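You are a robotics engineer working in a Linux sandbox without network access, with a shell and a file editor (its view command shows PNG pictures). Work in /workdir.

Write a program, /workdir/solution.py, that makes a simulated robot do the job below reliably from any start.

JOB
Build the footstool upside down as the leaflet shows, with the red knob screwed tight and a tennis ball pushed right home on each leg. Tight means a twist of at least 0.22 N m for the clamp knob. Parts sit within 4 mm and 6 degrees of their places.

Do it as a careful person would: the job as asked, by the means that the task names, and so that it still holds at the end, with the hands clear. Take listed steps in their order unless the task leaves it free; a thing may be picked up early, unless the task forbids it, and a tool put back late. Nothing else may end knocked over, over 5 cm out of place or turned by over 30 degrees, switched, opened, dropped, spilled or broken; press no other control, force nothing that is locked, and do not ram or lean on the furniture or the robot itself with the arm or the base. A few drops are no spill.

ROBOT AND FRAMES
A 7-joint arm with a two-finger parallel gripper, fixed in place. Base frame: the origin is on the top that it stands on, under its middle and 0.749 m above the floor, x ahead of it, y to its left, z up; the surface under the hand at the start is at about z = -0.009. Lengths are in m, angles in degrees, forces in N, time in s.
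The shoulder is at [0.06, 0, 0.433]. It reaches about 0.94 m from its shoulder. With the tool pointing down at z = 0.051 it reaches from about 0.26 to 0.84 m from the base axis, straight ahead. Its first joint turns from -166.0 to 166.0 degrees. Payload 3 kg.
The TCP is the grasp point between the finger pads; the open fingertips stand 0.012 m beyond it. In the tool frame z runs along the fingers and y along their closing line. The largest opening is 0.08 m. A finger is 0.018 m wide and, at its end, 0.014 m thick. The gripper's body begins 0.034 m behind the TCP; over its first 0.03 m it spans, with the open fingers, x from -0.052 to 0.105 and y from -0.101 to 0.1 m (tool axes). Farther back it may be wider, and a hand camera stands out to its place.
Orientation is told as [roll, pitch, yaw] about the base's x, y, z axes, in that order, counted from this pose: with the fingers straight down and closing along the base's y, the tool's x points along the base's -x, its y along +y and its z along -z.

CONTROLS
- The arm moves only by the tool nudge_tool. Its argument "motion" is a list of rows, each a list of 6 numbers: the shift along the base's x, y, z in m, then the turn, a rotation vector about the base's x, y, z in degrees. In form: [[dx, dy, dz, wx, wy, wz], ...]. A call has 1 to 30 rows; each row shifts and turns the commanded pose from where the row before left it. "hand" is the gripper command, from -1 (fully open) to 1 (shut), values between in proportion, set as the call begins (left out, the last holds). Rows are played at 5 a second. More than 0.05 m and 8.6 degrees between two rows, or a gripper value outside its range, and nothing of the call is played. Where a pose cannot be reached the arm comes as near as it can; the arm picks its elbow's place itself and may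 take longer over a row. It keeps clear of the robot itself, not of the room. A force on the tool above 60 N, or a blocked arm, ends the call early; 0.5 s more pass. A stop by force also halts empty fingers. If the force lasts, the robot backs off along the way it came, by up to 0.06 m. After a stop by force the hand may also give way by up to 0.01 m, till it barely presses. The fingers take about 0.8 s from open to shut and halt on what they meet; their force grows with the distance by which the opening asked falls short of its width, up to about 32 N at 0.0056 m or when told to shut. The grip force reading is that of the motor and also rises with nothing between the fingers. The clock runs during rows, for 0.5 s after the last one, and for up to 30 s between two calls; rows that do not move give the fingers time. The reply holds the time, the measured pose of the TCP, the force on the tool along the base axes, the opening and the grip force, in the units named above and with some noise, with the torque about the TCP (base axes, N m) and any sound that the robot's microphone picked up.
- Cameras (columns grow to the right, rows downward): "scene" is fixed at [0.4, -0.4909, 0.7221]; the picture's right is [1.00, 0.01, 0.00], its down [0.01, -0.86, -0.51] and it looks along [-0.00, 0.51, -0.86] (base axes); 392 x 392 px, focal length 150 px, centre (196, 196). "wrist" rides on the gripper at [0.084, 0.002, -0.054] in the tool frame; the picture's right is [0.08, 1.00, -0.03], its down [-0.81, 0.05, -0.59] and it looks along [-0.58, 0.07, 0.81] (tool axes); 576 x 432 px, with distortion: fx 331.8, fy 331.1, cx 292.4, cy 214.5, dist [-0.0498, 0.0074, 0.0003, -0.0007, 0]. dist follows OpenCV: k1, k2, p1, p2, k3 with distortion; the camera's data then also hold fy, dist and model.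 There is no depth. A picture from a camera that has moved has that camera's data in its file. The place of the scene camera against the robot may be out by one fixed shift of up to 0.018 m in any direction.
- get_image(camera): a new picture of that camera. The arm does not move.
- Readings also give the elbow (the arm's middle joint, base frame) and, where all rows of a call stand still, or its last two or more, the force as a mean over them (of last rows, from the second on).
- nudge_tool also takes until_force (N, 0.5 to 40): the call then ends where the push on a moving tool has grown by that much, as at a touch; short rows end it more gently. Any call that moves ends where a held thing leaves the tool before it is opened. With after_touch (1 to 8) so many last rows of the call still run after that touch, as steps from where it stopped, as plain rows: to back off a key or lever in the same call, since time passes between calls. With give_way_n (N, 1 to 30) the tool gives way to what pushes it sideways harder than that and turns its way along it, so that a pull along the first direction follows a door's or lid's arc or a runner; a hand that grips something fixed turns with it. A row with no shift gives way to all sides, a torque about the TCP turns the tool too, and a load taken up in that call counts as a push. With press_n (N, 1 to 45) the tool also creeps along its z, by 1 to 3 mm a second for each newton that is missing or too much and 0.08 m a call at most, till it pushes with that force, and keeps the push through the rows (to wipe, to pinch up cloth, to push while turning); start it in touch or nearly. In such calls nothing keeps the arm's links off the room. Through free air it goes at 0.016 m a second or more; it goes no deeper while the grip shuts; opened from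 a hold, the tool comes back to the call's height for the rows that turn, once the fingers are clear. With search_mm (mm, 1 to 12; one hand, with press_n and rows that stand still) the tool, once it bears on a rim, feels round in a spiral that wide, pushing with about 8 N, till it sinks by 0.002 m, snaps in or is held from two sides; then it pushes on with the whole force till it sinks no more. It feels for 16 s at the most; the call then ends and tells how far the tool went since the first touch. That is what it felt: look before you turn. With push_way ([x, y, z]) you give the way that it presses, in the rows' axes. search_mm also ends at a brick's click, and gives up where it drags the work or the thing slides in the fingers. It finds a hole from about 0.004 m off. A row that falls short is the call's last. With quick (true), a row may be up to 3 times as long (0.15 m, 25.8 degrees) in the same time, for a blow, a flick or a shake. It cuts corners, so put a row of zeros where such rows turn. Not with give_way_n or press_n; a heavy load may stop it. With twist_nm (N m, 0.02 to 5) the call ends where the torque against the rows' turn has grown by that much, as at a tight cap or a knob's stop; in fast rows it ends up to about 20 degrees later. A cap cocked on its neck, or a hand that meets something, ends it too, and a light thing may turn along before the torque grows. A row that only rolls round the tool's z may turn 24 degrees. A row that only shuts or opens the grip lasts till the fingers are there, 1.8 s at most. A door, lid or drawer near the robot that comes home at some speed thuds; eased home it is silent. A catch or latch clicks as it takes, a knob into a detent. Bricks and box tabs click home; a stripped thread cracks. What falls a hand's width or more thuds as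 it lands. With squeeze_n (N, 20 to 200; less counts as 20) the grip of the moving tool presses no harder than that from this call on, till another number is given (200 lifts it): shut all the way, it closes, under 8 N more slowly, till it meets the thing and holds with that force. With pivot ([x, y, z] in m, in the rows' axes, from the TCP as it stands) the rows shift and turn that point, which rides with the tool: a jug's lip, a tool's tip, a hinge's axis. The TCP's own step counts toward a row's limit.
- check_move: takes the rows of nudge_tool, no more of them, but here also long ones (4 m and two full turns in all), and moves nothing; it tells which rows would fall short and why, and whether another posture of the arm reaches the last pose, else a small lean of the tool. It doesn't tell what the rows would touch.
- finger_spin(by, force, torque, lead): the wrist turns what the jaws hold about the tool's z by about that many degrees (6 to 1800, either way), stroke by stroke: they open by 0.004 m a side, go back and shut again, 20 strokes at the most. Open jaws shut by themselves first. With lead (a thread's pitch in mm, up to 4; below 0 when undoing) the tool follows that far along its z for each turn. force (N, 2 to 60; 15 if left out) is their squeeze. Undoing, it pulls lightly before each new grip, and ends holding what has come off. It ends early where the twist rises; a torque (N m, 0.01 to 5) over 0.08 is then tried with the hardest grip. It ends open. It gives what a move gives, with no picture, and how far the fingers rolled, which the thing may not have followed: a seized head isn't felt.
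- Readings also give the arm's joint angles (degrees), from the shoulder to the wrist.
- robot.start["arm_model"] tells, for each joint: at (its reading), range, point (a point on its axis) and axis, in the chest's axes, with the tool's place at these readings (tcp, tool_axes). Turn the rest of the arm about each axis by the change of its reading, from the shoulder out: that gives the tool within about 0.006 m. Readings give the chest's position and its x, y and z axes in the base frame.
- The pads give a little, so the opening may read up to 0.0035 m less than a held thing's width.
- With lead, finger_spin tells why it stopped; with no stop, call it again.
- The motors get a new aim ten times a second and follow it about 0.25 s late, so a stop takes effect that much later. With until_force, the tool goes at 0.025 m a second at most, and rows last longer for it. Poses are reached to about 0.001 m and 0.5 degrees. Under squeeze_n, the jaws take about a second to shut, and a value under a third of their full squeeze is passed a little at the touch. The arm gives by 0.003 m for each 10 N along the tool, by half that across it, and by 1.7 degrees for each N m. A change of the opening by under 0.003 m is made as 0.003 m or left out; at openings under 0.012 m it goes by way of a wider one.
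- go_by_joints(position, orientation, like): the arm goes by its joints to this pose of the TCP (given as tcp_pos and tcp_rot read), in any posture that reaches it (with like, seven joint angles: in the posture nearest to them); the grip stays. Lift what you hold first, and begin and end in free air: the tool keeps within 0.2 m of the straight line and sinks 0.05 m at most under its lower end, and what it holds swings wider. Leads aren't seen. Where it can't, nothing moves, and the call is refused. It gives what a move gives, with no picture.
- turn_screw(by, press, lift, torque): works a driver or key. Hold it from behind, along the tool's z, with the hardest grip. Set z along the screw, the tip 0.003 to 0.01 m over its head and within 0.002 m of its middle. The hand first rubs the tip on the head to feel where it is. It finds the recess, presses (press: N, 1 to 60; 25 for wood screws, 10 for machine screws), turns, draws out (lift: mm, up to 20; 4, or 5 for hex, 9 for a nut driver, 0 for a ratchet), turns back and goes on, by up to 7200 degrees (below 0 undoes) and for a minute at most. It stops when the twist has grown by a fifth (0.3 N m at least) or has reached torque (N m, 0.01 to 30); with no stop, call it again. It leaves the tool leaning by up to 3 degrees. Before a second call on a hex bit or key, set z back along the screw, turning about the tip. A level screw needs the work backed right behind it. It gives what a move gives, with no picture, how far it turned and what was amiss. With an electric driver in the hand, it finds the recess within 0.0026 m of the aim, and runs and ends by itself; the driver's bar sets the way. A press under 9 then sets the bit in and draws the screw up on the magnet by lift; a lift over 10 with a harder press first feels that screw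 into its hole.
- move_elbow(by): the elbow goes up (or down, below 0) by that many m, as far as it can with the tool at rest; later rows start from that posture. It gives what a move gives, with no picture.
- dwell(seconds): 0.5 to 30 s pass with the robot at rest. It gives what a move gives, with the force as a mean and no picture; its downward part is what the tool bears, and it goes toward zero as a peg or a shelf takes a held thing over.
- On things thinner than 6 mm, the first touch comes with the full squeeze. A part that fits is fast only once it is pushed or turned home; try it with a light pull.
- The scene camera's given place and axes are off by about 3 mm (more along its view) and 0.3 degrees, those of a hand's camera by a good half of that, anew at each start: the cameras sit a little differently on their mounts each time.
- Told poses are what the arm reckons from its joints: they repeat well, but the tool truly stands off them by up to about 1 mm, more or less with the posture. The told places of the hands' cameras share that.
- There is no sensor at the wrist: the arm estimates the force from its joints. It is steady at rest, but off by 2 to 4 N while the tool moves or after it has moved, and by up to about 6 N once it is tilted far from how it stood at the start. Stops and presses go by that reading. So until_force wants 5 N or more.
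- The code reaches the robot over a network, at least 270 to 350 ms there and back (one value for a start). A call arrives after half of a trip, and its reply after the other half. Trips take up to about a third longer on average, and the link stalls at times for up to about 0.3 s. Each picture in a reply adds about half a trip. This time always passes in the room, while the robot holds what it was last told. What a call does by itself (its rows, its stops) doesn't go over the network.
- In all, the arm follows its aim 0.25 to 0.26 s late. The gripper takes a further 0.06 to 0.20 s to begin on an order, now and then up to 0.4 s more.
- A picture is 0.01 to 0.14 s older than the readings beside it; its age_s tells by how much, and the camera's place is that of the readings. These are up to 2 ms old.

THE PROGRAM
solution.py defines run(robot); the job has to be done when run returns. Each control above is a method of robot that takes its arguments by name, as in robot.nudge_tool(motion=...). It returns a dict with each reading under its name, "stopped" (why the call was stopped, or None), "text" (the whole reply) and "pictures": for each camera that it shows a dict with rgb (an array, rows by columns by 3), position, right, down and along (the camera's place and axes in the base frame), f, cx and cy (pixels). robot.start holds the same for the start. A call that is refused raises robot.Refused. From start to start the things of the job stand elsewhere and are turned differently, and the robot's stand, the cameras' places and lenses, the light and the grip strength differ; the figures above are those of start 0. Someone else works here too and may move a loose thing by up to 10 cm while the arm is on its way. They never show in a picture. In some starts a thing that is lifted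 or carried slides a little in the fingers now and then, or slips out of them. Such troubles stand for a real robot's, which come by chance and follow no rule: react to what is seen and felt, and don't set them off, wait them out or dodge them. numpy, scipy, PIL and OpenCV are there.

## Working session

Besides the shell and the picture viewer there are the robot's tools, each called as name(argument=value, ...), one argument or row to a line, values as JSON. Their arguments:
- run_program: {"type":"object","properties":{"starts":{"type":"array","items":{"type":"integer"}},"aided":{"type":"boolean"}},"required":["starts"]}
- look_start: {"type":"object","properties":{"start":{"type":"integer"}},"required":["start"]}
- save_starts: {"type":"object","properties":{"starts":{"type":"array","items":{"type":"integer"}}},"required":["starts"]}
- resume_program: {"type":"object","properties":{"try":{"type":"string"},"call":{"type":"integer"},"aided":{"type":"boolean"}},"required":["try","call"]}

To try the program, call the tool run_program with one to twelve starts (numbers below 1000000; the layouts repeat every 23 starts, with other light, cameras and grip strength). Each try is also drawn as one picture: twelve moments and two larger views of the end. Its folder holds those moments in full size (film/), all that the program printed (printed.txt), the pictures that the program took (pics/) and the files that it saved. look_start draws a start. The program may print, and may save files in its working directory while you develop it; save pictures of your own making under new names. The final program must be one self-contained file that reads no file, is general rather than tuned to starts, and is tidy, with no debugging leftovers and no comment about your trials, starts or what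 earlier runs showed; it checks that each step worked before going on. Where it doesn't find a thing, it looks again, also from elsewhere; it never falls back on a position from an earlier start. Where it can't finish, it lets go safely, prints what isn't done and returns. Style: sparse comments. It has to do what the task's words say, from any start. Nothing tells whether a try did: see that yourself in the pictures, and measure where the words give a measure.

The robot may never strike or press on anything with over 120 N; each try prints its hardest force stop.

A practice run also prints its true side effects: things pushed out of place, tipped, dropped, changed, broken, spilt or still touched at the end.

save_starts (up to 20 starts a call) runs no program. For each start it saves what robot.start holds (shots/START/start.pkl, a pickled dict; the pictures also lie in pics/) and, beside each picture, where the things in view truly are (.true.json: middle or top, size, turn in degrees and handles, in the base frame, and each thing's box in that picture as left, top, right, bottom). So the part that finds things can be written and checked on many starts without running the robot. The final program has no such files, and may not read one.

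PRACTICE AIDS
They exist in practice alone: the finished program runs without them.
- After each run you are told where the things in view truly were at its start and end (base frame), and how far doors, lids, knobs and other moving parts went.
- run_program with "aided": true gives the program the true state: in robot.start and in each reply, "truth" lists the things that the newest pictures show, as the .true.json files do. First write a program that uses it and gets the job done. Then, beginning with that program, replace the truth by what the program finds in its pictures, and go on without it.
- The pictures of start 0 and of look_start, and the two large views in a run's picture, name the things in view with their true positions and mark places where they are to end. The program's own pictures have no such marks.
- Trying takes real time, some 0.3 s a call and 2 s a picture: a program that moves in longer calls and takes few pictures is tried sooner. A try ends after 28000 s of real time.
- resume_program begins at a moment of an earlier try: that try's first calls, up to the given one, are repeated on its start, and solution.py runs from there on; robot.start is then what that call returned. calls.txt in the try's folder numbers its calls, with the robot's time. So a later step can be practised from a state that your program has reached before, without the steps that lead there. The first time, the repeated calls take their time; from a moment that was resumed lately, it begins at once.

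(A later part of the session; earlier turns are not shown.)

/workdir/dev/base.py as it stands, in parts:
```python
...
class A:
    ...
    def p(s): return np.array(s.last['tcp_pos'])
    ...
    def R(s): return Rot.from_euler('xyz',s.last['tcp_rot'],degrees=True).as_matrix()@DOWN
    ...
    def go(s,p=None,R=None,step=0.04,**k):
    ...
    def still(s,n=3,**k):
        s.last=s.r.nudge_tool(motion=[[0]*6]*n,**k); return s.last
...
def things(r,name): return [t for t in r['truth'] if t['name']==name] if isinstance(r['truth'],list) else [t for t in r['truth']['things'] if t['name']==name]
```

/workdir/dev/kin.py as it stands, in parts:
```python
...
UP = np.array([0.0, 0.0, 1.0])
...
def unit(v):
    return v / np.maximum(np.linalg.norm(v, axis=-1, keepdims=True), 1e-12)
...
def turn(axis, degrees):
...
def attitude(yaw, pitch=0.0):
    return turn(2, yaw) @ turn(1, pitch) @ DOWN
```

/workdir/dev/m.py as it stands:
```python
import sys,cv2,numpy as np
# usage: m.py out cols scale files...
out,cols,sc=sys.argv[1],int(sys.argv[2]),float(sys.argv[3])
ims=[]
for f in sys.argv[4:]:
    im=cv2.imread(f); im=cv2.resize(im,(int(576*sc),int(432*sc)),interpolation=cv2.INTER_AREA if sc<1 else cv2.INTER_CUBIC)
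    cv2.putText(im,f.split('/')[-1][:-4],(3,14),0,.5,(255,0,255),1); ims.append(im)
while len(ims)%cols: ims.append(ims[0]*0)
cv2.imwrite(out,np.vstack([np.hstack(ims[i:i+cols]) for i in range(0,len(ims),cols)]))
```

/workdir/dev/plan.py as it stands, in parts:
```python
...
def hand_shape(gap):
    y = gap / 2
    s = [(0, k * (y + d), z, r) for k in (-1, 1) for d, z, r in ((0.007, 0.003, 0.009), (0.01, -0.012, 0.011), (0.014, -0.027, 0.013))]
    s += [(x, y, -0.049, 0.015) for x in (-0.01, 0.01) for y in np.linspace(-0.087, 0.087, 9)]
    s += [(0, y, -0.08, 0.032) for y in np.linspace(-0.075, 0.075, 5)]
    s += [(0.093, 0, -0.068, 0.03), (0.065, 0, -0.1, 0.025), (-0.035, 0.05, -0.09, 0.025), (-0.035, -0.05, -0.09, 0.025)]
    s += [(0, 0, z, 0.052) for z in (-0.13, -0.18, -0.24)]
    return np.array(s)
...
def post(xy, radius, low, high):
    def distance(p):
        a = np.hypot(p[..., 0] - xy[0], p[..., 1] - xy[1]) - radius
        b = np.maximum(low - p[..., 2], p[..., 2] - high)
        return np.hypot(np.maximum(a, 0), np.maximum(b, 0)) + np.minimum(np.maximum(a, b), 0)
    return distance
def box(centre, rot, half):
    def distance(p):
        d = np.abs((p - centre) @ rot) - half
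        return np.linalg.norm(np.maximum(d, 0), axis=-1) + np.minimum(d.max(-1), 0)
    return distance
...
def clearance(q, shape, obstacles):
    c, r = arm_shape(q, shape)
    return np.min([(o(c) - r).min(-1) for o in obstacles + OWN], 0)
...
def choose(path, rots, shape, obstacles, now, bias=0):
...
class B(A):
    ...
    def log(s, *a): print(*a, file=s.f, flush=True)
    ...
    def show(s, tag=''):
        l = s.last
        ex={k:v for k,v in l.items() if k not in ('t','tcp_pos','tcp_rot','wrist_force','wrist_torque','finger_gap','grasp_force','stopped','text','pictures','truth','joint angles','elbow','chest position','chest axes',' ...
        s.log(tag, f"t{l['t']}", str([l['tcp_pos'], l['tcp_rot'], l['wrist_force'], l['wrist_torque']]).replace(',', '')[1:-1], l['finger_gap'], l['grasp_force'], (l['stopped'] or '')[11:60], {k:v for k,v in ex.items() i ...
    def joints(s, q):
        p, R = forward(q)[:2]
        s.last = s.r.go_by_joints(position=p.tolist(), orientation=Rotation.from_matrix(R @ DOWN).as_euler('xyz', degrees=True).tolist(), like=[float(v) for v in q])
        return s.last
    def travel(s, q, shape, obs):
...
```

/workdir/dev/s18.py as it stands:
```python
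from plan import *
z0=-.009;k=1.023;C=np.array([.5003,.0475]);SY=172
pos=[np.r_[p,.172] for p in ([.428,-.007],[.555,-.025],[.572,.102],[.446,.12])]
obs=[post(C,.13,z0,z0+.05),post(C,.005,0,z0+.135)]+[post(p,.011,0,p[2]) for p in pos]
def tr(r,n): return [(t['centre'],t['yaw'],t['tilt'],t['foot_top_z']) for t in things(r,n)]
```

resume_program(
  try="010_start18",
  call=82,
  aided=true,
)

```text
start 18: the program ran to its end; ended at 235 s after 25 calls; force stops 0; side effects: the hand isn't clear of fs knob; picture: runs/011_start18/film.png
truly, at the start (base frame, m): footstool leg middle [0.82, 0.249, 0.074], turned -25.0 degrees; footstool leg middle [0.348, -0.242, 0.074], turned 33.0 degrees; footstool leg middle [0.772, 0.199, 0.074], turned 104.0 degrees; footstool leg middle [0.289, -0.277, 0.074], turned -3.0 degrees; cross brace middle [0.289, -0.126, 0.003], turned 25.0 degrees; tennis ball middle [0.746, 0.293, 0.026], turned -143.0 degrees; tennis ball middle [0.677, 0.222, 0.026], turned 127.0 degrees; tennis ball middle [0.676, 0.361, 0.026], turned 2.0 degrees; tennis ball middle [0.607, 0.291, 0.026], turned 151.0 degrees; footstool seat middle [0.5, 0.047, 0.059], turned 172.0 degrees; brace tray middle [0.297, -0.158, 0.005], turned -149.0 degrees; footstool leaflet middle [0.886, 0.109, 0.114], turned -134.0 degrees; tennis ball tray middle [0.701, 0.268, 0.005], turned -134.0 degrees
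truly, at the end (base frame, m): footstool leg middle [0.428, -0.007, 0.094], turned -86.0 degrees; footstool leg middle [0.554, -0.025, 0.094], turned 64.0 degrees; footstool leg middle [0.572, 0.102, 0.094], turned 149.0 degrees; footstool leg middle [0.445, 0.119, 0.094], turned 117.0 degrees; cross brace middle [0.501, 0.047, 0.106], turned 82.0 degrees; tennis ball middle [0.746, 0.293, 0.026], turned -143.0 degrees; tennis ball middle [0.677, 0.222, 0.026], turned 127.0 degrees; tennis ball middle [0.675, 0.361, 0.026], turned 2.0 degrees; tennis ball middle [0.607, 0.291, 0.026], turned 151.0 degrees; clamp knob middle [0.5, 0.047, 0.132], turned 36.0 degrees; footstool seat middle [0.5, 0.047, 0.059], turned 172.0 degrees; brace tray middle [0.297, -0.158, 0.005], turned -149.0 degrees; tennis ball tray middle [0.701, 0.268, 0.005], turned -134.0 degrees; footstool leaflet middle [0.886, 0.109, 0.114], turned -134.0 degrees
```

```bash
cd /workdir; D=$(ls -d runs/* | tail -1); cat $D/log.txt | sed 's/  */ /g; s/np.float64//g' | cut -c1-400;  F=($(ls $D/pics/*wrist.png)); echo ${#F[@]}; python3 dev/m.py tmp/b.png 3 .7 ${F[-7]} ${F[-6]} ${F[-5]} ${F[-4]} ${F[-3]} ${F[-1]}; tail -1 $D/calls.txt
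```

```text
via high 0.05683992408241179 0.10982088567823173
[([0.399, -0.219, 0.006], 179.0, 0, [-0.005, 0.018])]
at knob t177.2 [0.3992 -0.2188 0.0168] [0.2 -0.3 -135.1] [-2.1 0.1 0.5] [-0.02 -0.43 -0.01] 0.0722 0.0 
grip t178.8 [0.3992 -0.2188 0.0168] [0.1 -0.3 -135.1] [-2.2 0.1 0.6] [-0.02 -0.42 -0.01] 0.0317 46.4 
lift t181.1 [0.399 -0.2185 0.1069] [-0.1 0.1 -135.2] [-0.2 -0.2 0.5] [-0.02 -0.12 -0.23] 0.0317 46.4 
[([0.399, -0.219, 0.096], 179.0, 0, [0.085, 0.108])]
262.0 ((0.36457312216906373), (14.842687783093595), (0.020398129192177976), (0.0))
via high 0.11010069788668828 0.05814409914724771
over t193.3 [0.5 0.0478 0.1532] [0.0 -0.4 -97.7] [-0.8 -0.2 -0.5] [-0.09 -0.31 -0.01] 0.0317 45.9 
[([0.5, 0.047, 0.143], -143.0, 0, [0.132, 0.154])]
in t196.1 [0.5002 0.0477 0.143] [0.0 -0.4 -97.8] [-0.9 0.5 2.0] [0.01 -0.37 -0.19] 0.0317 46.2 row 7: the force on the tool changed by as much a 
[([0.5, 0.047, 0.133], -143.0, 0, [0.121, 0.144])]
spin t210.8 [0.5001 0.0478 0.1423] [0.0 -0.2 -128.3] [-2.3 0.7 2.2] [0.0 -0.47 -0.14] 0.049 0.2 {'fingers rolled': 90.0, 'strokes': 2}
[([0.5, 0.047, 0.132], 126.0, 0, [0.121, 0.144])]
spin t234.4 [0.4999 0.0474 0.1414] [0.0 -0.5 -98.2] [-0.6 1.2 1.8] [-0.15 -0.24 -0.17] 0.049 0.0 {'fingers rolled': 90.0, 'strokes': 2}
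[([0.5, 0.047, 0.132], 36.0, 0, [0.121, 0.143])]
8
107 234.8 s get_image
```

```bash
cd /workdir; cat > solution.py <<'E'
import sys; sys.path.insert(0,'/workdir/dev')
from s18 import *
import time
def run(robot):
    a=B(robot); a.still(1)
    a.go(a.p+UP*.007,a.R,step=.015)
    for i in range(5):
        t=time.time()
        a.last=robot.finger_spin(by=720,force=20,torque=.35,lead=1.25); a.show('spin'); a.log(time.time()-t,a.q,a.last['stopped']); r=a.pic(); a.log(tr(r,'clamp knob'))
        if a.last['fingers rolled']<700: break
    a.log(a.last['text'][-400:])
E
```

```text
(no output)
```

resume_program(
  try="011_start18",
  call=107,
  aided=true,
)

```text
start 18: the program ran to its end; ended at 395 s after 8 calls; force stops 0; side effects: the hand isn't clear of fs knob; picture: runs/012_start18/film.png
truly, at the start (base frame, m): footstool leg middle [0.82, 0.249, 0.074], turned -25.0 degrees; footstool leg middle [0.348, -0.242, 0.074], turned 33.0 degrees; footstool leg middle [0.772, 0.199, 0.074], turned 104.0 degrees; footstool leg middle [0.289, -0.277, 0.074], turned -3.0 degrees; cross brace middle [0.289, -0.126, 0.003], turned 25.0 degrees; tennis ball middle [0.746, 0.293, 0.026], turned -143.0 degrees; tennis ball middle [0.677, 0.222, 0.026], turned 127.0 degrees; tennis ball middle [0.676, 0.361, 0.026], turned 2.0 degrees; tennis ball middle [0.607, 0.291, 0.026], turned 151.0 degrees; footstool seat middle [0.5, 0.047, 0.059], turned 172.0 degrees; brace tray middle [0.297, -0.158, 0.005], turned -149.0 degrees; footstool leaflet middle [0.886, 0.109, 0.114], turned -134.0 degrees; tennis ball tray middle [0.701, 0.268, 0.005], turned -134.0 degrees
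truly, at the end (base frame, m): footstool leg middle [0.427, -0.007, 0.094], turned -86.0 degrees; footstool leg middle [0.554, -0.025, 0.093], turned 64.0 degrees; footstool leg middle [0.572, 0.102, 0.093], turned 149.0 degrees; footstool leg middle [0.445, 0.12, 0.093], turned 117.0 degrees; cross brace middle [0.501, 0.047, 0.106], turned 82.0 degrees; tennis ball middle [0.746, 0.293, 0.026], turned -143.0 degrees; tennis ball middle [0.677, 0.222, 0.026], turned 127.0 degrees; tennis ball middle [0.675, 0.361, 0.026], turned 2.0 degrees; tennis ball middle [0.607, 0.291, 0.026], turned 151.0 degrees; clamp knob middle [0.5, 0.047, 0.125], turned -103.0 degrees; footstool seat middle [0.5, 0.047, 0.059], turned 172.0 degrees; brace tray middle [0.297, -0.158, 0.005], turned -149.0 degrees; tennis ball tray middle [0.701, 0.268, 0.005], turned -134.0 degrees; footstool leaflet middle [0.886, 0.109, 0.114], turned -134.0 degrees
```

```bash
cd /workdir; D=$(ls -d runs/* | tail -1); cat $D/log.txt | sed 's/  */ /g; s/np.float64//g' | cut -c1-400;  tail -1 $D/calls.txt
```

```text
spin t290.3 [0.5002 0.0471 0.1456] [-1.1 -0.4 -98.5] [-0.5 0.2 0.9] [-0.24 -0.31 -0.04] 0.0488 0.2 {'fingers rolled': 720.0, 'strokes': 5}
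53.79348969459534 [ 31.6 21. -20.9 145.2 24.7 17.8 86.8] None
[([0.5, 0.047, 0.13], 36.0, 0, [0.118, 0.141])]
spin t344.3 [0.5002 0.0475 0.1428] [-1.6 0.2 -99.1] [-1.6 -0.2 1.8] [0.05 -0.32 -0.13] 0.0488 0.0 {'fingers rolled': 720.0, 'strokes': 5}
52.44762682914734 [ 30.1 21.3 -19.5 144.8 25.5 18.2 86.4] None
[([0.5, 0.047, 0.127], 36.0, 0, [0.116, 0.138])]
spin t394.0 [0.5004 0.0474 0.1419] [0.3 1.6 1.6] [0.1 -1.2 0.0] [-0.01 -0.38 -0.08] 0.049 0.0 t the wrist rose to the torque asked for {'fingers rolled': 480.0, 'strokes': 5}
58.14160704612732 [ 8.2 19.8 -1.6 145.7 3.5 16.1 1.7] the twist at the wrist rose to the torque asked for
[([0.5, 0.047, 0.125], -103.0, 0, [0.114, 0.137])]
 [0.1, -1.2, 0.0]
mean force: [0.14, -1.01, -0.05]
wrist_torque: [-0.01, -0.38, -0.08]
finger_gap: 0.049
grasp_force: 0.0
joint angles: [8.2, 19.8, -1.6, 145.7, 3.5, 16.1, 1.7]
elbow: [0.2429, 0.024, 0.7021]
chest position: [0.0, -0.0, 0.433]
chest axes: [[1.0, 0.0, 0.0], [0.0, 1.0, 0.0], [0.0, 0.0, 1.0]]
fingers rolled: 480.0
strokes: 5
stopped: the twist at the wrist rose to the torque asked for
115 394.4 s get_image
```

View /workdir/tmp/b.png

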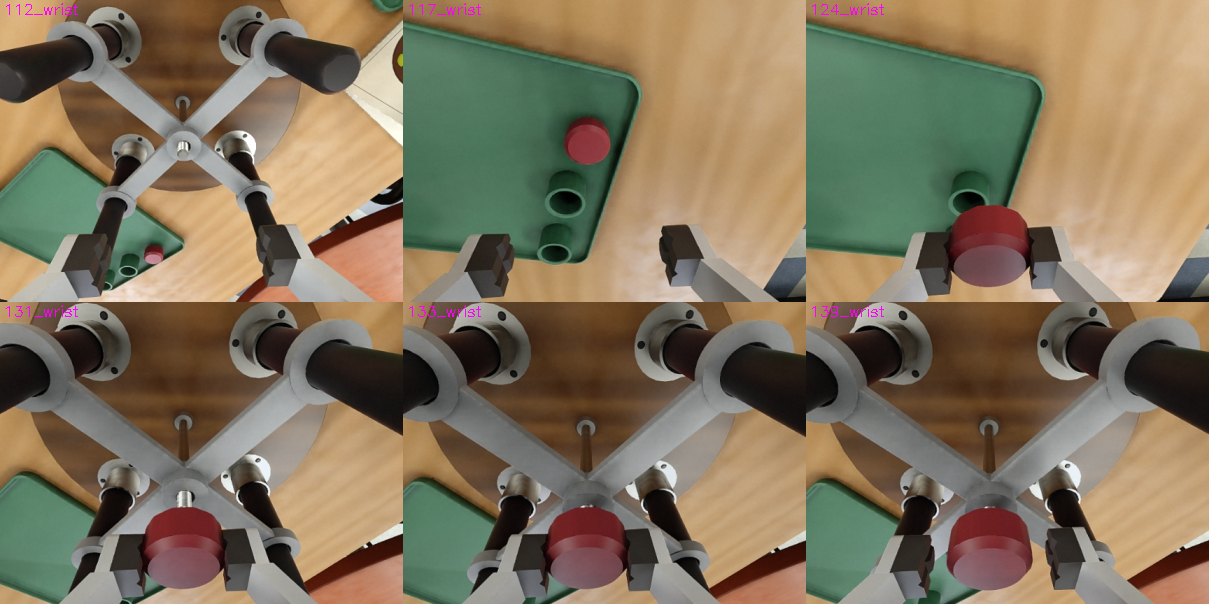

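```bash
cd /workdir; cat > solution.py <<'E'
import sys; sys.path.insert(0,'/workdir/dev')
from s18 import *
import time
def run(robot):
    a=B(robot); a.still(1)
    a.go(a.p,attitude(1.6)); a.show('level')
    a.still(1,hand=1); a.show('grip')
    for i in range(8):
        a.last=robot.nudge_tool(motion=[[0,0,0,0,0,-1.5]]*(1 if i<4 else 3)); a.show('tw')
        if i in (3,7): r=a.pic(); a.log(tr(r,'clamp knob'),tr(r,'footstool seat'))
    a.still(1,hand=-1); a.show('open')
    a.go(a.p+UP*.1,a.R)
    Y,P=[v.ravel() for v in np.meshgrid(np.arange(0,360,15.),[0.])]
    ob=obs+[box(np.array([0.886, 0.109, 0.114]),turn(2,-134),np.array([.2,.075,.13]))]
    for n,g in enumerate(np.array([[0.607, 0.291, 0.026],[0.677, 0.222, 0.026]])):
        j,q,info=choose(g+np.array([.09,.03,0])[:,None]*UP,attitude(Y,0*Y),hand_shape(.08),ob,a.q); R=attitude(Y[j])
        a.travel(q,hand_shape(.08),ob); r=a.pic()
        a.go(g+UP*.04,R,step=.02,hand=-1); a.go(g+UP*.003,R,step=.005,until_force=8); a.go(g+UP*.003,R); a.show('at ball')
        a.still(1,hand=1); a.show('grip')
        a.go(g+UP*.09,R,step=.015); a.show('lift'); r=a.pic(); a.log(tr(r,'tennis ball')[3-2*n])
        t=pos[n]+UP*.033
        j,q,info=choose(t+np.array([.04,0])[:,None]*UP,attitude(Y,0*Y),hand_shape(.08),ob,a.q); R=attitude(Y[j])
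        a.travel(q,np.vstack([hand_shape(.08),[0,0,0,.035]]),ob); a.go(t+UP*.005,R,step=.01); a.go(t+UP*.005+[.003*n,0,0],R); a.show('over'); r=a.pic()
        a.go(a.p-UP*.05,R,step=.004,until_force=6); a.show('in')
        if n==0:
            for i in range(14):
                a.last=robot.nudge_tool(motion=[[0,0,-.002,0,0,0]]*2); a.log(a.p[2],a.last['wrist_force'],a.last['finger_gap'],a.last.get('sound'))
                if a.last['wrist_force'][2]>45 or a.last['stopped']: break
        else:
            for F in (15,30,45):
                a.still(15,press_n=F,push_way=[0,0,-1]); a.show('press')
        r=a.pic(); a.log(tr(r,'tennis ball')[3-2*n])
        a.still(1,hand=-1); a.show('open'); a.go(a.p+UP*.08,R); r=a.pic(); a.log(tr(r,'tennis ball')[3-2*n])
        ob=ob+[post(pos[n],.032,.13,.21)]
E
```

```text
(no output)
```

resume_program(
  try="012_start18",
  call=115,
  aided=true,
)

```text
start 18: the program ran to its end; ended at 505 s after 72 calls; force stops 0; side effects: none; picture: runs/013_start18/film.png
truly, at the start (base frame, m): footstool leg middle [0.82, 0.249, 0.074], turned -25.0 degrees; footstool leg middle [0.348, -0.242, 0.074], turned 33.0 degrees; footstool leg middle [0.772, 0.199, 0.074], turned 104.0 degrees; footstool leg middle [0.289, -0.277, 0.074], turned -3.0 degrees; cross brace middle [0.289, -0.126, 0.003], turned 25.0 degrees; tennis ball middle [0.746, 0.293, 0.026], turned -143.0 degrees; tennis ball middle [0.677, 0.222, 0.026], turned 127.0 degrees; tennis ball middle [0.676, 0.361, 0.026], turned 2.0 degrees; tennis ball middle [0.607, 0.291, 0.026], turned 151.0 degrees; footstool seat middle [0.5, 0.047, 0.059], turned 172.0 degrees; brace tray middle [0.297, -0.158, 0.005], turned -149.0 degrees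; footstool leaflet middle [0.886, 0.109, 0.114], turned -134.0 degrees; tennis ball tray middle [0.701, 0.268, 0.005], turned -134.0 degrees
truly, at the end (base frame, m): footstool leg middle [0.555, -0.026, 0.094], turned 64.0 degrees; footstool leg middle [0.572, 0.101, 0.093], turned 149.0 degrees; footstool leg middle [0.446, 0.119, 0.093], turned 117.0 degrees; cross brace middle [0.501, 0.047, 0.106], turned 82.0 degrees; tennis ball middle [0.746, 0.293, 0.026], turned -143.0 degrees; tennis ball middle [0.556, -0.026, 0.149], turned 131.0 degrees; tennis ball middle [0.675, 0.361, 0.026], turned 2.0 degrees; tennis ball middle [0.428, -0.007, 0.148], turned 156.0 degrees; clamp knob middle [0.5, 0.047, 0.125], turned -125.0 degrees; footstool seat middle [0.5, 0.047, 0.059], turned 172.0 degrees; brace tray middle [0.297, -0.158, 0.005], turned -149.0 degrees; footstool leaflet middle [0.886, 0.109, 0.114], turned -134.0 degrees; tennis ball tray middle [0.701, 0.268, 0.005], turned -134.0 degrees
```

```bash
cd /workdir; D=$(ls -d runs/* | tail -1); cat $D/log.txt | sed 's/  */ /g; s/np.float64//g' | cut -c1-400;  tail -1 $D/calls.txt; F=($(ls $D/pics/*wrist.png)); echo ${#F[@]}; python3 dev/m.py tmp/b.png 3 .7 ${F[-10]} ${F[-9]} ${F[-8]} ${F[-7]} ${F[-6]} ${F[-1]}
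```

```text
level t396.7 [0.5 0.0478 0.1415] [0.1 0.0 1.6] [-1.0 1.4 1.5] [-0.12 -0.29 -0.17] 0.049 0.2 
grip t398.7 [0.5001 0.0478 0.1414] [0.1 0.0 1.6] [-1.8 1.8 0.7] [-1.01 -0.35 -0.16] 0.0314 46.5 
tw t399.7 [0.5001 0.0478 0.1414] [0.0 0.0 0.7] [0.0 -0.6 0.7] [0.74 -0.37 0.25] 0.0314 45.9 
tw t400.8 [0.5001 0.0478 0.1414] [0.0 0.0 -0.7] [0.0 -1.6 0.6] [-0.54 -0.29 -0.19] 0.0314 46.3 
tw t401.9 [0.5001 0.0478 0.1413] [0.0 0.0 -2.2] [0.5 0.6 0.1] [-0.8 -0.08 0.12] 0.0314 45.8 
tw t402.9 [0.5002 0.0478 0.1413] [-0.1 0.0 -3.6] [-0.6 1.6 -0.1] [0.55 -0.32 0.4] 0.0314 45.8 
[([0.5, 0.047, 0.125], -108.0, 0, [0.114, 0.137])] [([0.5, 0.047, 0.059], 172.0, 0, [-0.009, 0.126])]
tw t404.9 [0.5002 0.0478 0.1412] [-0.1 0.0 -8.2] [-1.1 -0.9 1.7] [0.72 -0.42 0.26] 0.0314 46.6 
tw t406.4 [0.5001 0.0478 0.1412] [-0.1 0.1 -12.5] [-1.3 0.0 1.2] [0.65 -0.59 0.38] 0.0314 45.5 
tw t407.9 [0.5001 0.0478 0.1411] [-0.2 0.1 -16.9] [-0.7 -1.3 2.3] [0.58 -0.56 0.34] 0.0314 45.9 
tw t409.3 [0.5001 0.0477 0.1411] [-0.3 0.1 -21.2] [-0.3 2.3 0.0] [0.25 -0.55 0.52] 0.0315 46.5 
[([0.5, 0.047, 0.125], -125.0, 0, [0.114, 0.137])] [([0.5, 0.047, 0.059], 172.0, 0, [-0.009, 0.126])]
open t411.5 [0.5001 0.0477 0.1417] [-0.3 0.1 -22.5] [-0.6 0.8 1.4] [-0.19 -0.28 -0.13] 0.0799 0.1 
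via high 0.07159772446373358 0.07888038439650298
at ball t424.8 [0.6068 0.2915 0.0284] [-0.3 0.3 0.0] [-1.5 1.3 2.5] [-0.24 -0.48 0.15] 0.0799 0.1 
grip t426.5 [0.6069 0.2916 0.0285] [-0.3 0.3 0.0] [-1.7 1.1 2.8] [-0.24 -0.48 0.16] 0.0602 45.7 
lift t428.6 [0.6074 0.2907 0.116] [0.0 0.2 0.0] [-2.0 1.5 -0.2] [-0.23 -0.37 0.03] 0.0602 45.5 
([0.607, 0.291, 0.114], 151.0, 1, [0.083, 0.145])
via high 0.07781869294133036 0.03799999999999995
over t438.5 [0.4285 -0.0061 0.2097] [0.1 0.0 0.0] [-0.3 1.1 0.5] [-0.05 -0.35 0.06] 0.06 43.9 
in t440.7 [0.4281 -0.0072 0.2007] [0.1 0.0 0.0] [-1.4 1.2 1.0] [-0.24 -0.4 -0.01] 0.06 44.2 row 4: the force on the tool changed by as much a 
0.2003 [-4.0, 1.3, 8.8] 0.0615 None
0.1924 [-1.3, 1.3, -0.2] 0.0621 None
0.1889 [-0.1, -0.1, 0.5] 0.0621 None
0.1848 [-2.5, -0.6, 1.7] 0.0621 None
0.181 [-0.6, 0.6, 2.2] 0.0621 None
0.1767 [-3.6, -0.6, 2.1] 0.0621 None
0.173 [-1.0, -0.4, 2.1] 0.0621 None
0.1689 [-4.1, -0.2, 2.3] 0.0621 None
0.1653 [-5.2, -1.5, 2.7] 0.0621 None
0.1613 [-4.8, -1.2, 2.8] 0.0621 None
0.1576 [-5.4, -0.5, 4.5] 0.0621 None
0.1534 [-1.7, 0.3, 1.4] 0.0621 None
0.152 [-3.0, 0.1, 10.5] 0.0621 None
0.1508 [-5.4, 0.0, 14.4] 0.0621 None
([0.428, -0.007, 0.148], 156.0, 0, [0.117, 0.178])
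open t461.2 [0.4276 -0.0067 0.1507] [-0.5 0.0 0.0] [-0.5 0.0 2.8] [-0.13 -0.28 -0.07] 0.08 0.0 
([0.427, -0.007, 0.148], 156.0, 0, [0.117, 0.178])
at ball t471.7 [0.6777 0.2219 0.0283] [0.0 0.1 0.0] [-1.6 -0.3 0.8] [0.06 -0.25 -0.17] 0.08 0.2 
grip t473.6 [0.6778 0.222 0.0284] [0.0 0.1 0.0] [-1.6 -0.3 0.9] [0.06 -0.24 -0.16] 0.0598 45.9 
lift t475.7 [0.6764 0.2218 0.1166] [0.0 0.1 0.0] [0.2 1.2 0.6] [-0.1 -0.23 -0.14] 0.0598 45.7 
([0.676, 0.222, 0.114], 127.0, 0, [0.083, 0.144])
via high 0.06886169408523993 0.03799999999999992
over t486.9 [0.5575 -0.0242 0.211] [0.0 -0.1 0.0] [-0.3 0.2 0.4] [-0.03 -0.26 -0.23] 0.0595 44.7 
in t489.1 [0.5576 -0.0244 0.2037] [0.0 -0.1 0.0] [-0.3 0.2 2.3] [-0.05 -0.08 0.06] 0.0595 44.4 row 4: the force on the tool changed by as much a 
press t492.9 [0.5576 -0.0243 0.1943] [0.0 -0.3 0.0] [-4.7 1.5 13.7] [-0.06 -0.25 -0.1] 0.0618 46.2 
press t496.8 [0.5582 -0.0244 0.1922] [0.0 -0.9 0.0] [-8.6 3.1 26.6] [-0.13 -0.37 -0.1] 0.0618 45.9 
press t500.7 [0.559 -0.0253 0.1895] [-0.1 -1.1 0.0] [-15.5 0.6 43.7] [-0.12 -0.43 0.03] 0.0618 46.5 
([0.559, -0.026, 0.186], 129.0, 5, [0.152, 0.22])
open t503.4 [0.5577 -0.0258 0.1888] [-0.1 -1.1 -0.1] [-1.1 3.1 1.6] [-0.41 -0.23 -0.21] 0.0798 0.1 
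([0.556, -0.026, 0.149], 131.0, 1, [0.118, 0.18])
187 505.0 s get_image
13
```

View /workdir/tmp/b.png

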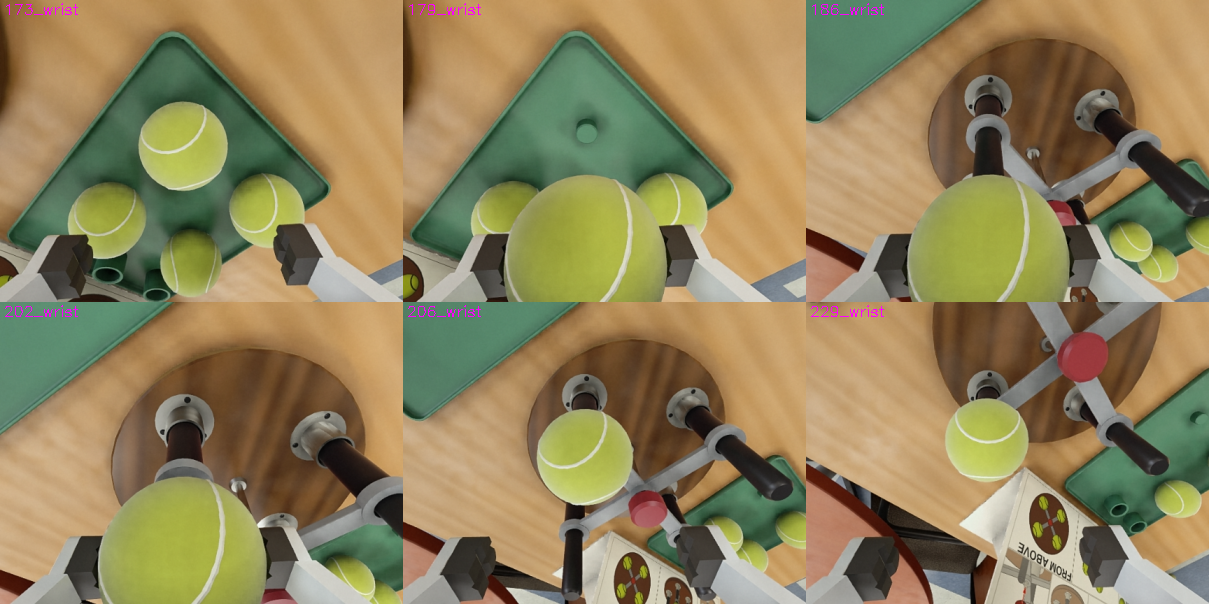

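```bash
cd /workdir
cat > dev/collect.py <<'E'
from plan import *
def run(robot):
    a=B(robot); seen={}; data=[]
    def pic(tag):
        r=robot.get_image(camera='wrist'); data.append(dict(tag=tag,pic=r['pictures']['wrist'],truth=r['truth'],state={k:v for k,v in a.last.items() if k not in('pictures','truth')}))
        pickle.dump(data,open('data.pkl','wb'))
        for n in set(t['name'] for t in r['truth']):
            if len(things(r,n))>=len(seen.get(n,[])): seen[n]=things(r,n)
    w=robot.start['pictures']['wrist']; cp=a.R.T@(w['position']-a.p); ca=a.R.T@unit(w['along']-.1*w['down'])
    data.append(dict(tag='start',pic=w,scene=robot.start['pictures']['scene'],truth=robot.start['truth'],state={k:v for k,v in a.last.items() if k not in('pictures','truth')}))
    a.go([*a.p[:2],.43],a.R)
    az=np.arange(-120,121,40.)
    if a.q[0]>0: az=az[::-1]
    for b in az:
        a.joints(np.array([b,-28,0,122,0,100,0.])); a.show('survey'); pic('survey')
    seat=seen['footstool seat'][0]; leaf=seen['footstool leaflet'][0]; C=np.array(seat['centre'][:2]); z0=seat['foot_top_z'][0]
    obs=[box(np.array(leaf['centre']),turn(2,leaf['yaw']),np.array(leaf['size'])/2-[0,.02,0]),post(C,.13,z0,z0+.05),post(C,.005,0,z0+.135)]
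    obs+=[post(b['centre'],.032,0,z0+.065) for b in seen['tennis ball']]+[post(b['centre'],.012,0,z0+.165) for b in seen['footstool leg']]
    Y,P=[v.ravel() for v in np.meshgrid(np.arange(0,360,15.),[0,-10,10,-20,20,30,-30,40.,-40])]; H=hand_shape(.08)
    def look(tag,pt,d,bias):
        Rs=attitude(Y,P); p=np.array(pt)-Rs@(cp+d*ca)
        j,q,info=choose(p[:,None],Rs,H,obs,a.q,bias); a.log(tag,Y[j],P[j],q.round(),np.round(info,3))
        if not np.isfinite(info[0]): return 0
        try: a.travel(q,H,obs)
        except robot.Refused as e: a.log('REFUSED',e); return 0
        a.log(a.q.round()); pic(tag); return Y[j]
    y=look('seat',[*C,.02],.33,abs(P-20)/5)
    Y3=np.arange(0,360,15.)
    j,q,info=choose(np.array([[*C,z0+.2]]),attitude(Y3,0*Y3),H,obs,a.q)
    for q7 in (100,-45,-190):
        q=q.copy(); q[6]=q7; a.log('spin',q.round(),clearance(q,H,obs))
        if clearance(q,H,obs)>.005:
            try: a.travel(q,H,obs); a.log(a.q.round()); pic('seatspin')
            except robot.Refused as e: a.log('REFUSED',e)
    for l in seen['footstool leg'][:2]: look('leg',np.array(l['centre'])+UP*.03,.19,abs(P)/3)
    look('brace',seen['cross brace'][0]['centre'],.28,abs(P)/3)
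    if 'clamp knob' in seen: look('knob',seen['clamp knob'][0]['centre'],.25,abs(P)/3)
    look('ball',seen['tennis ball'][2]['centre'],.25,abs(P)/3)
E
cat > solution.py <<'E'
import sys; sys.path.insert(0,'/workdir/dev')
from collect import run
E
```

```text
(no output)
```

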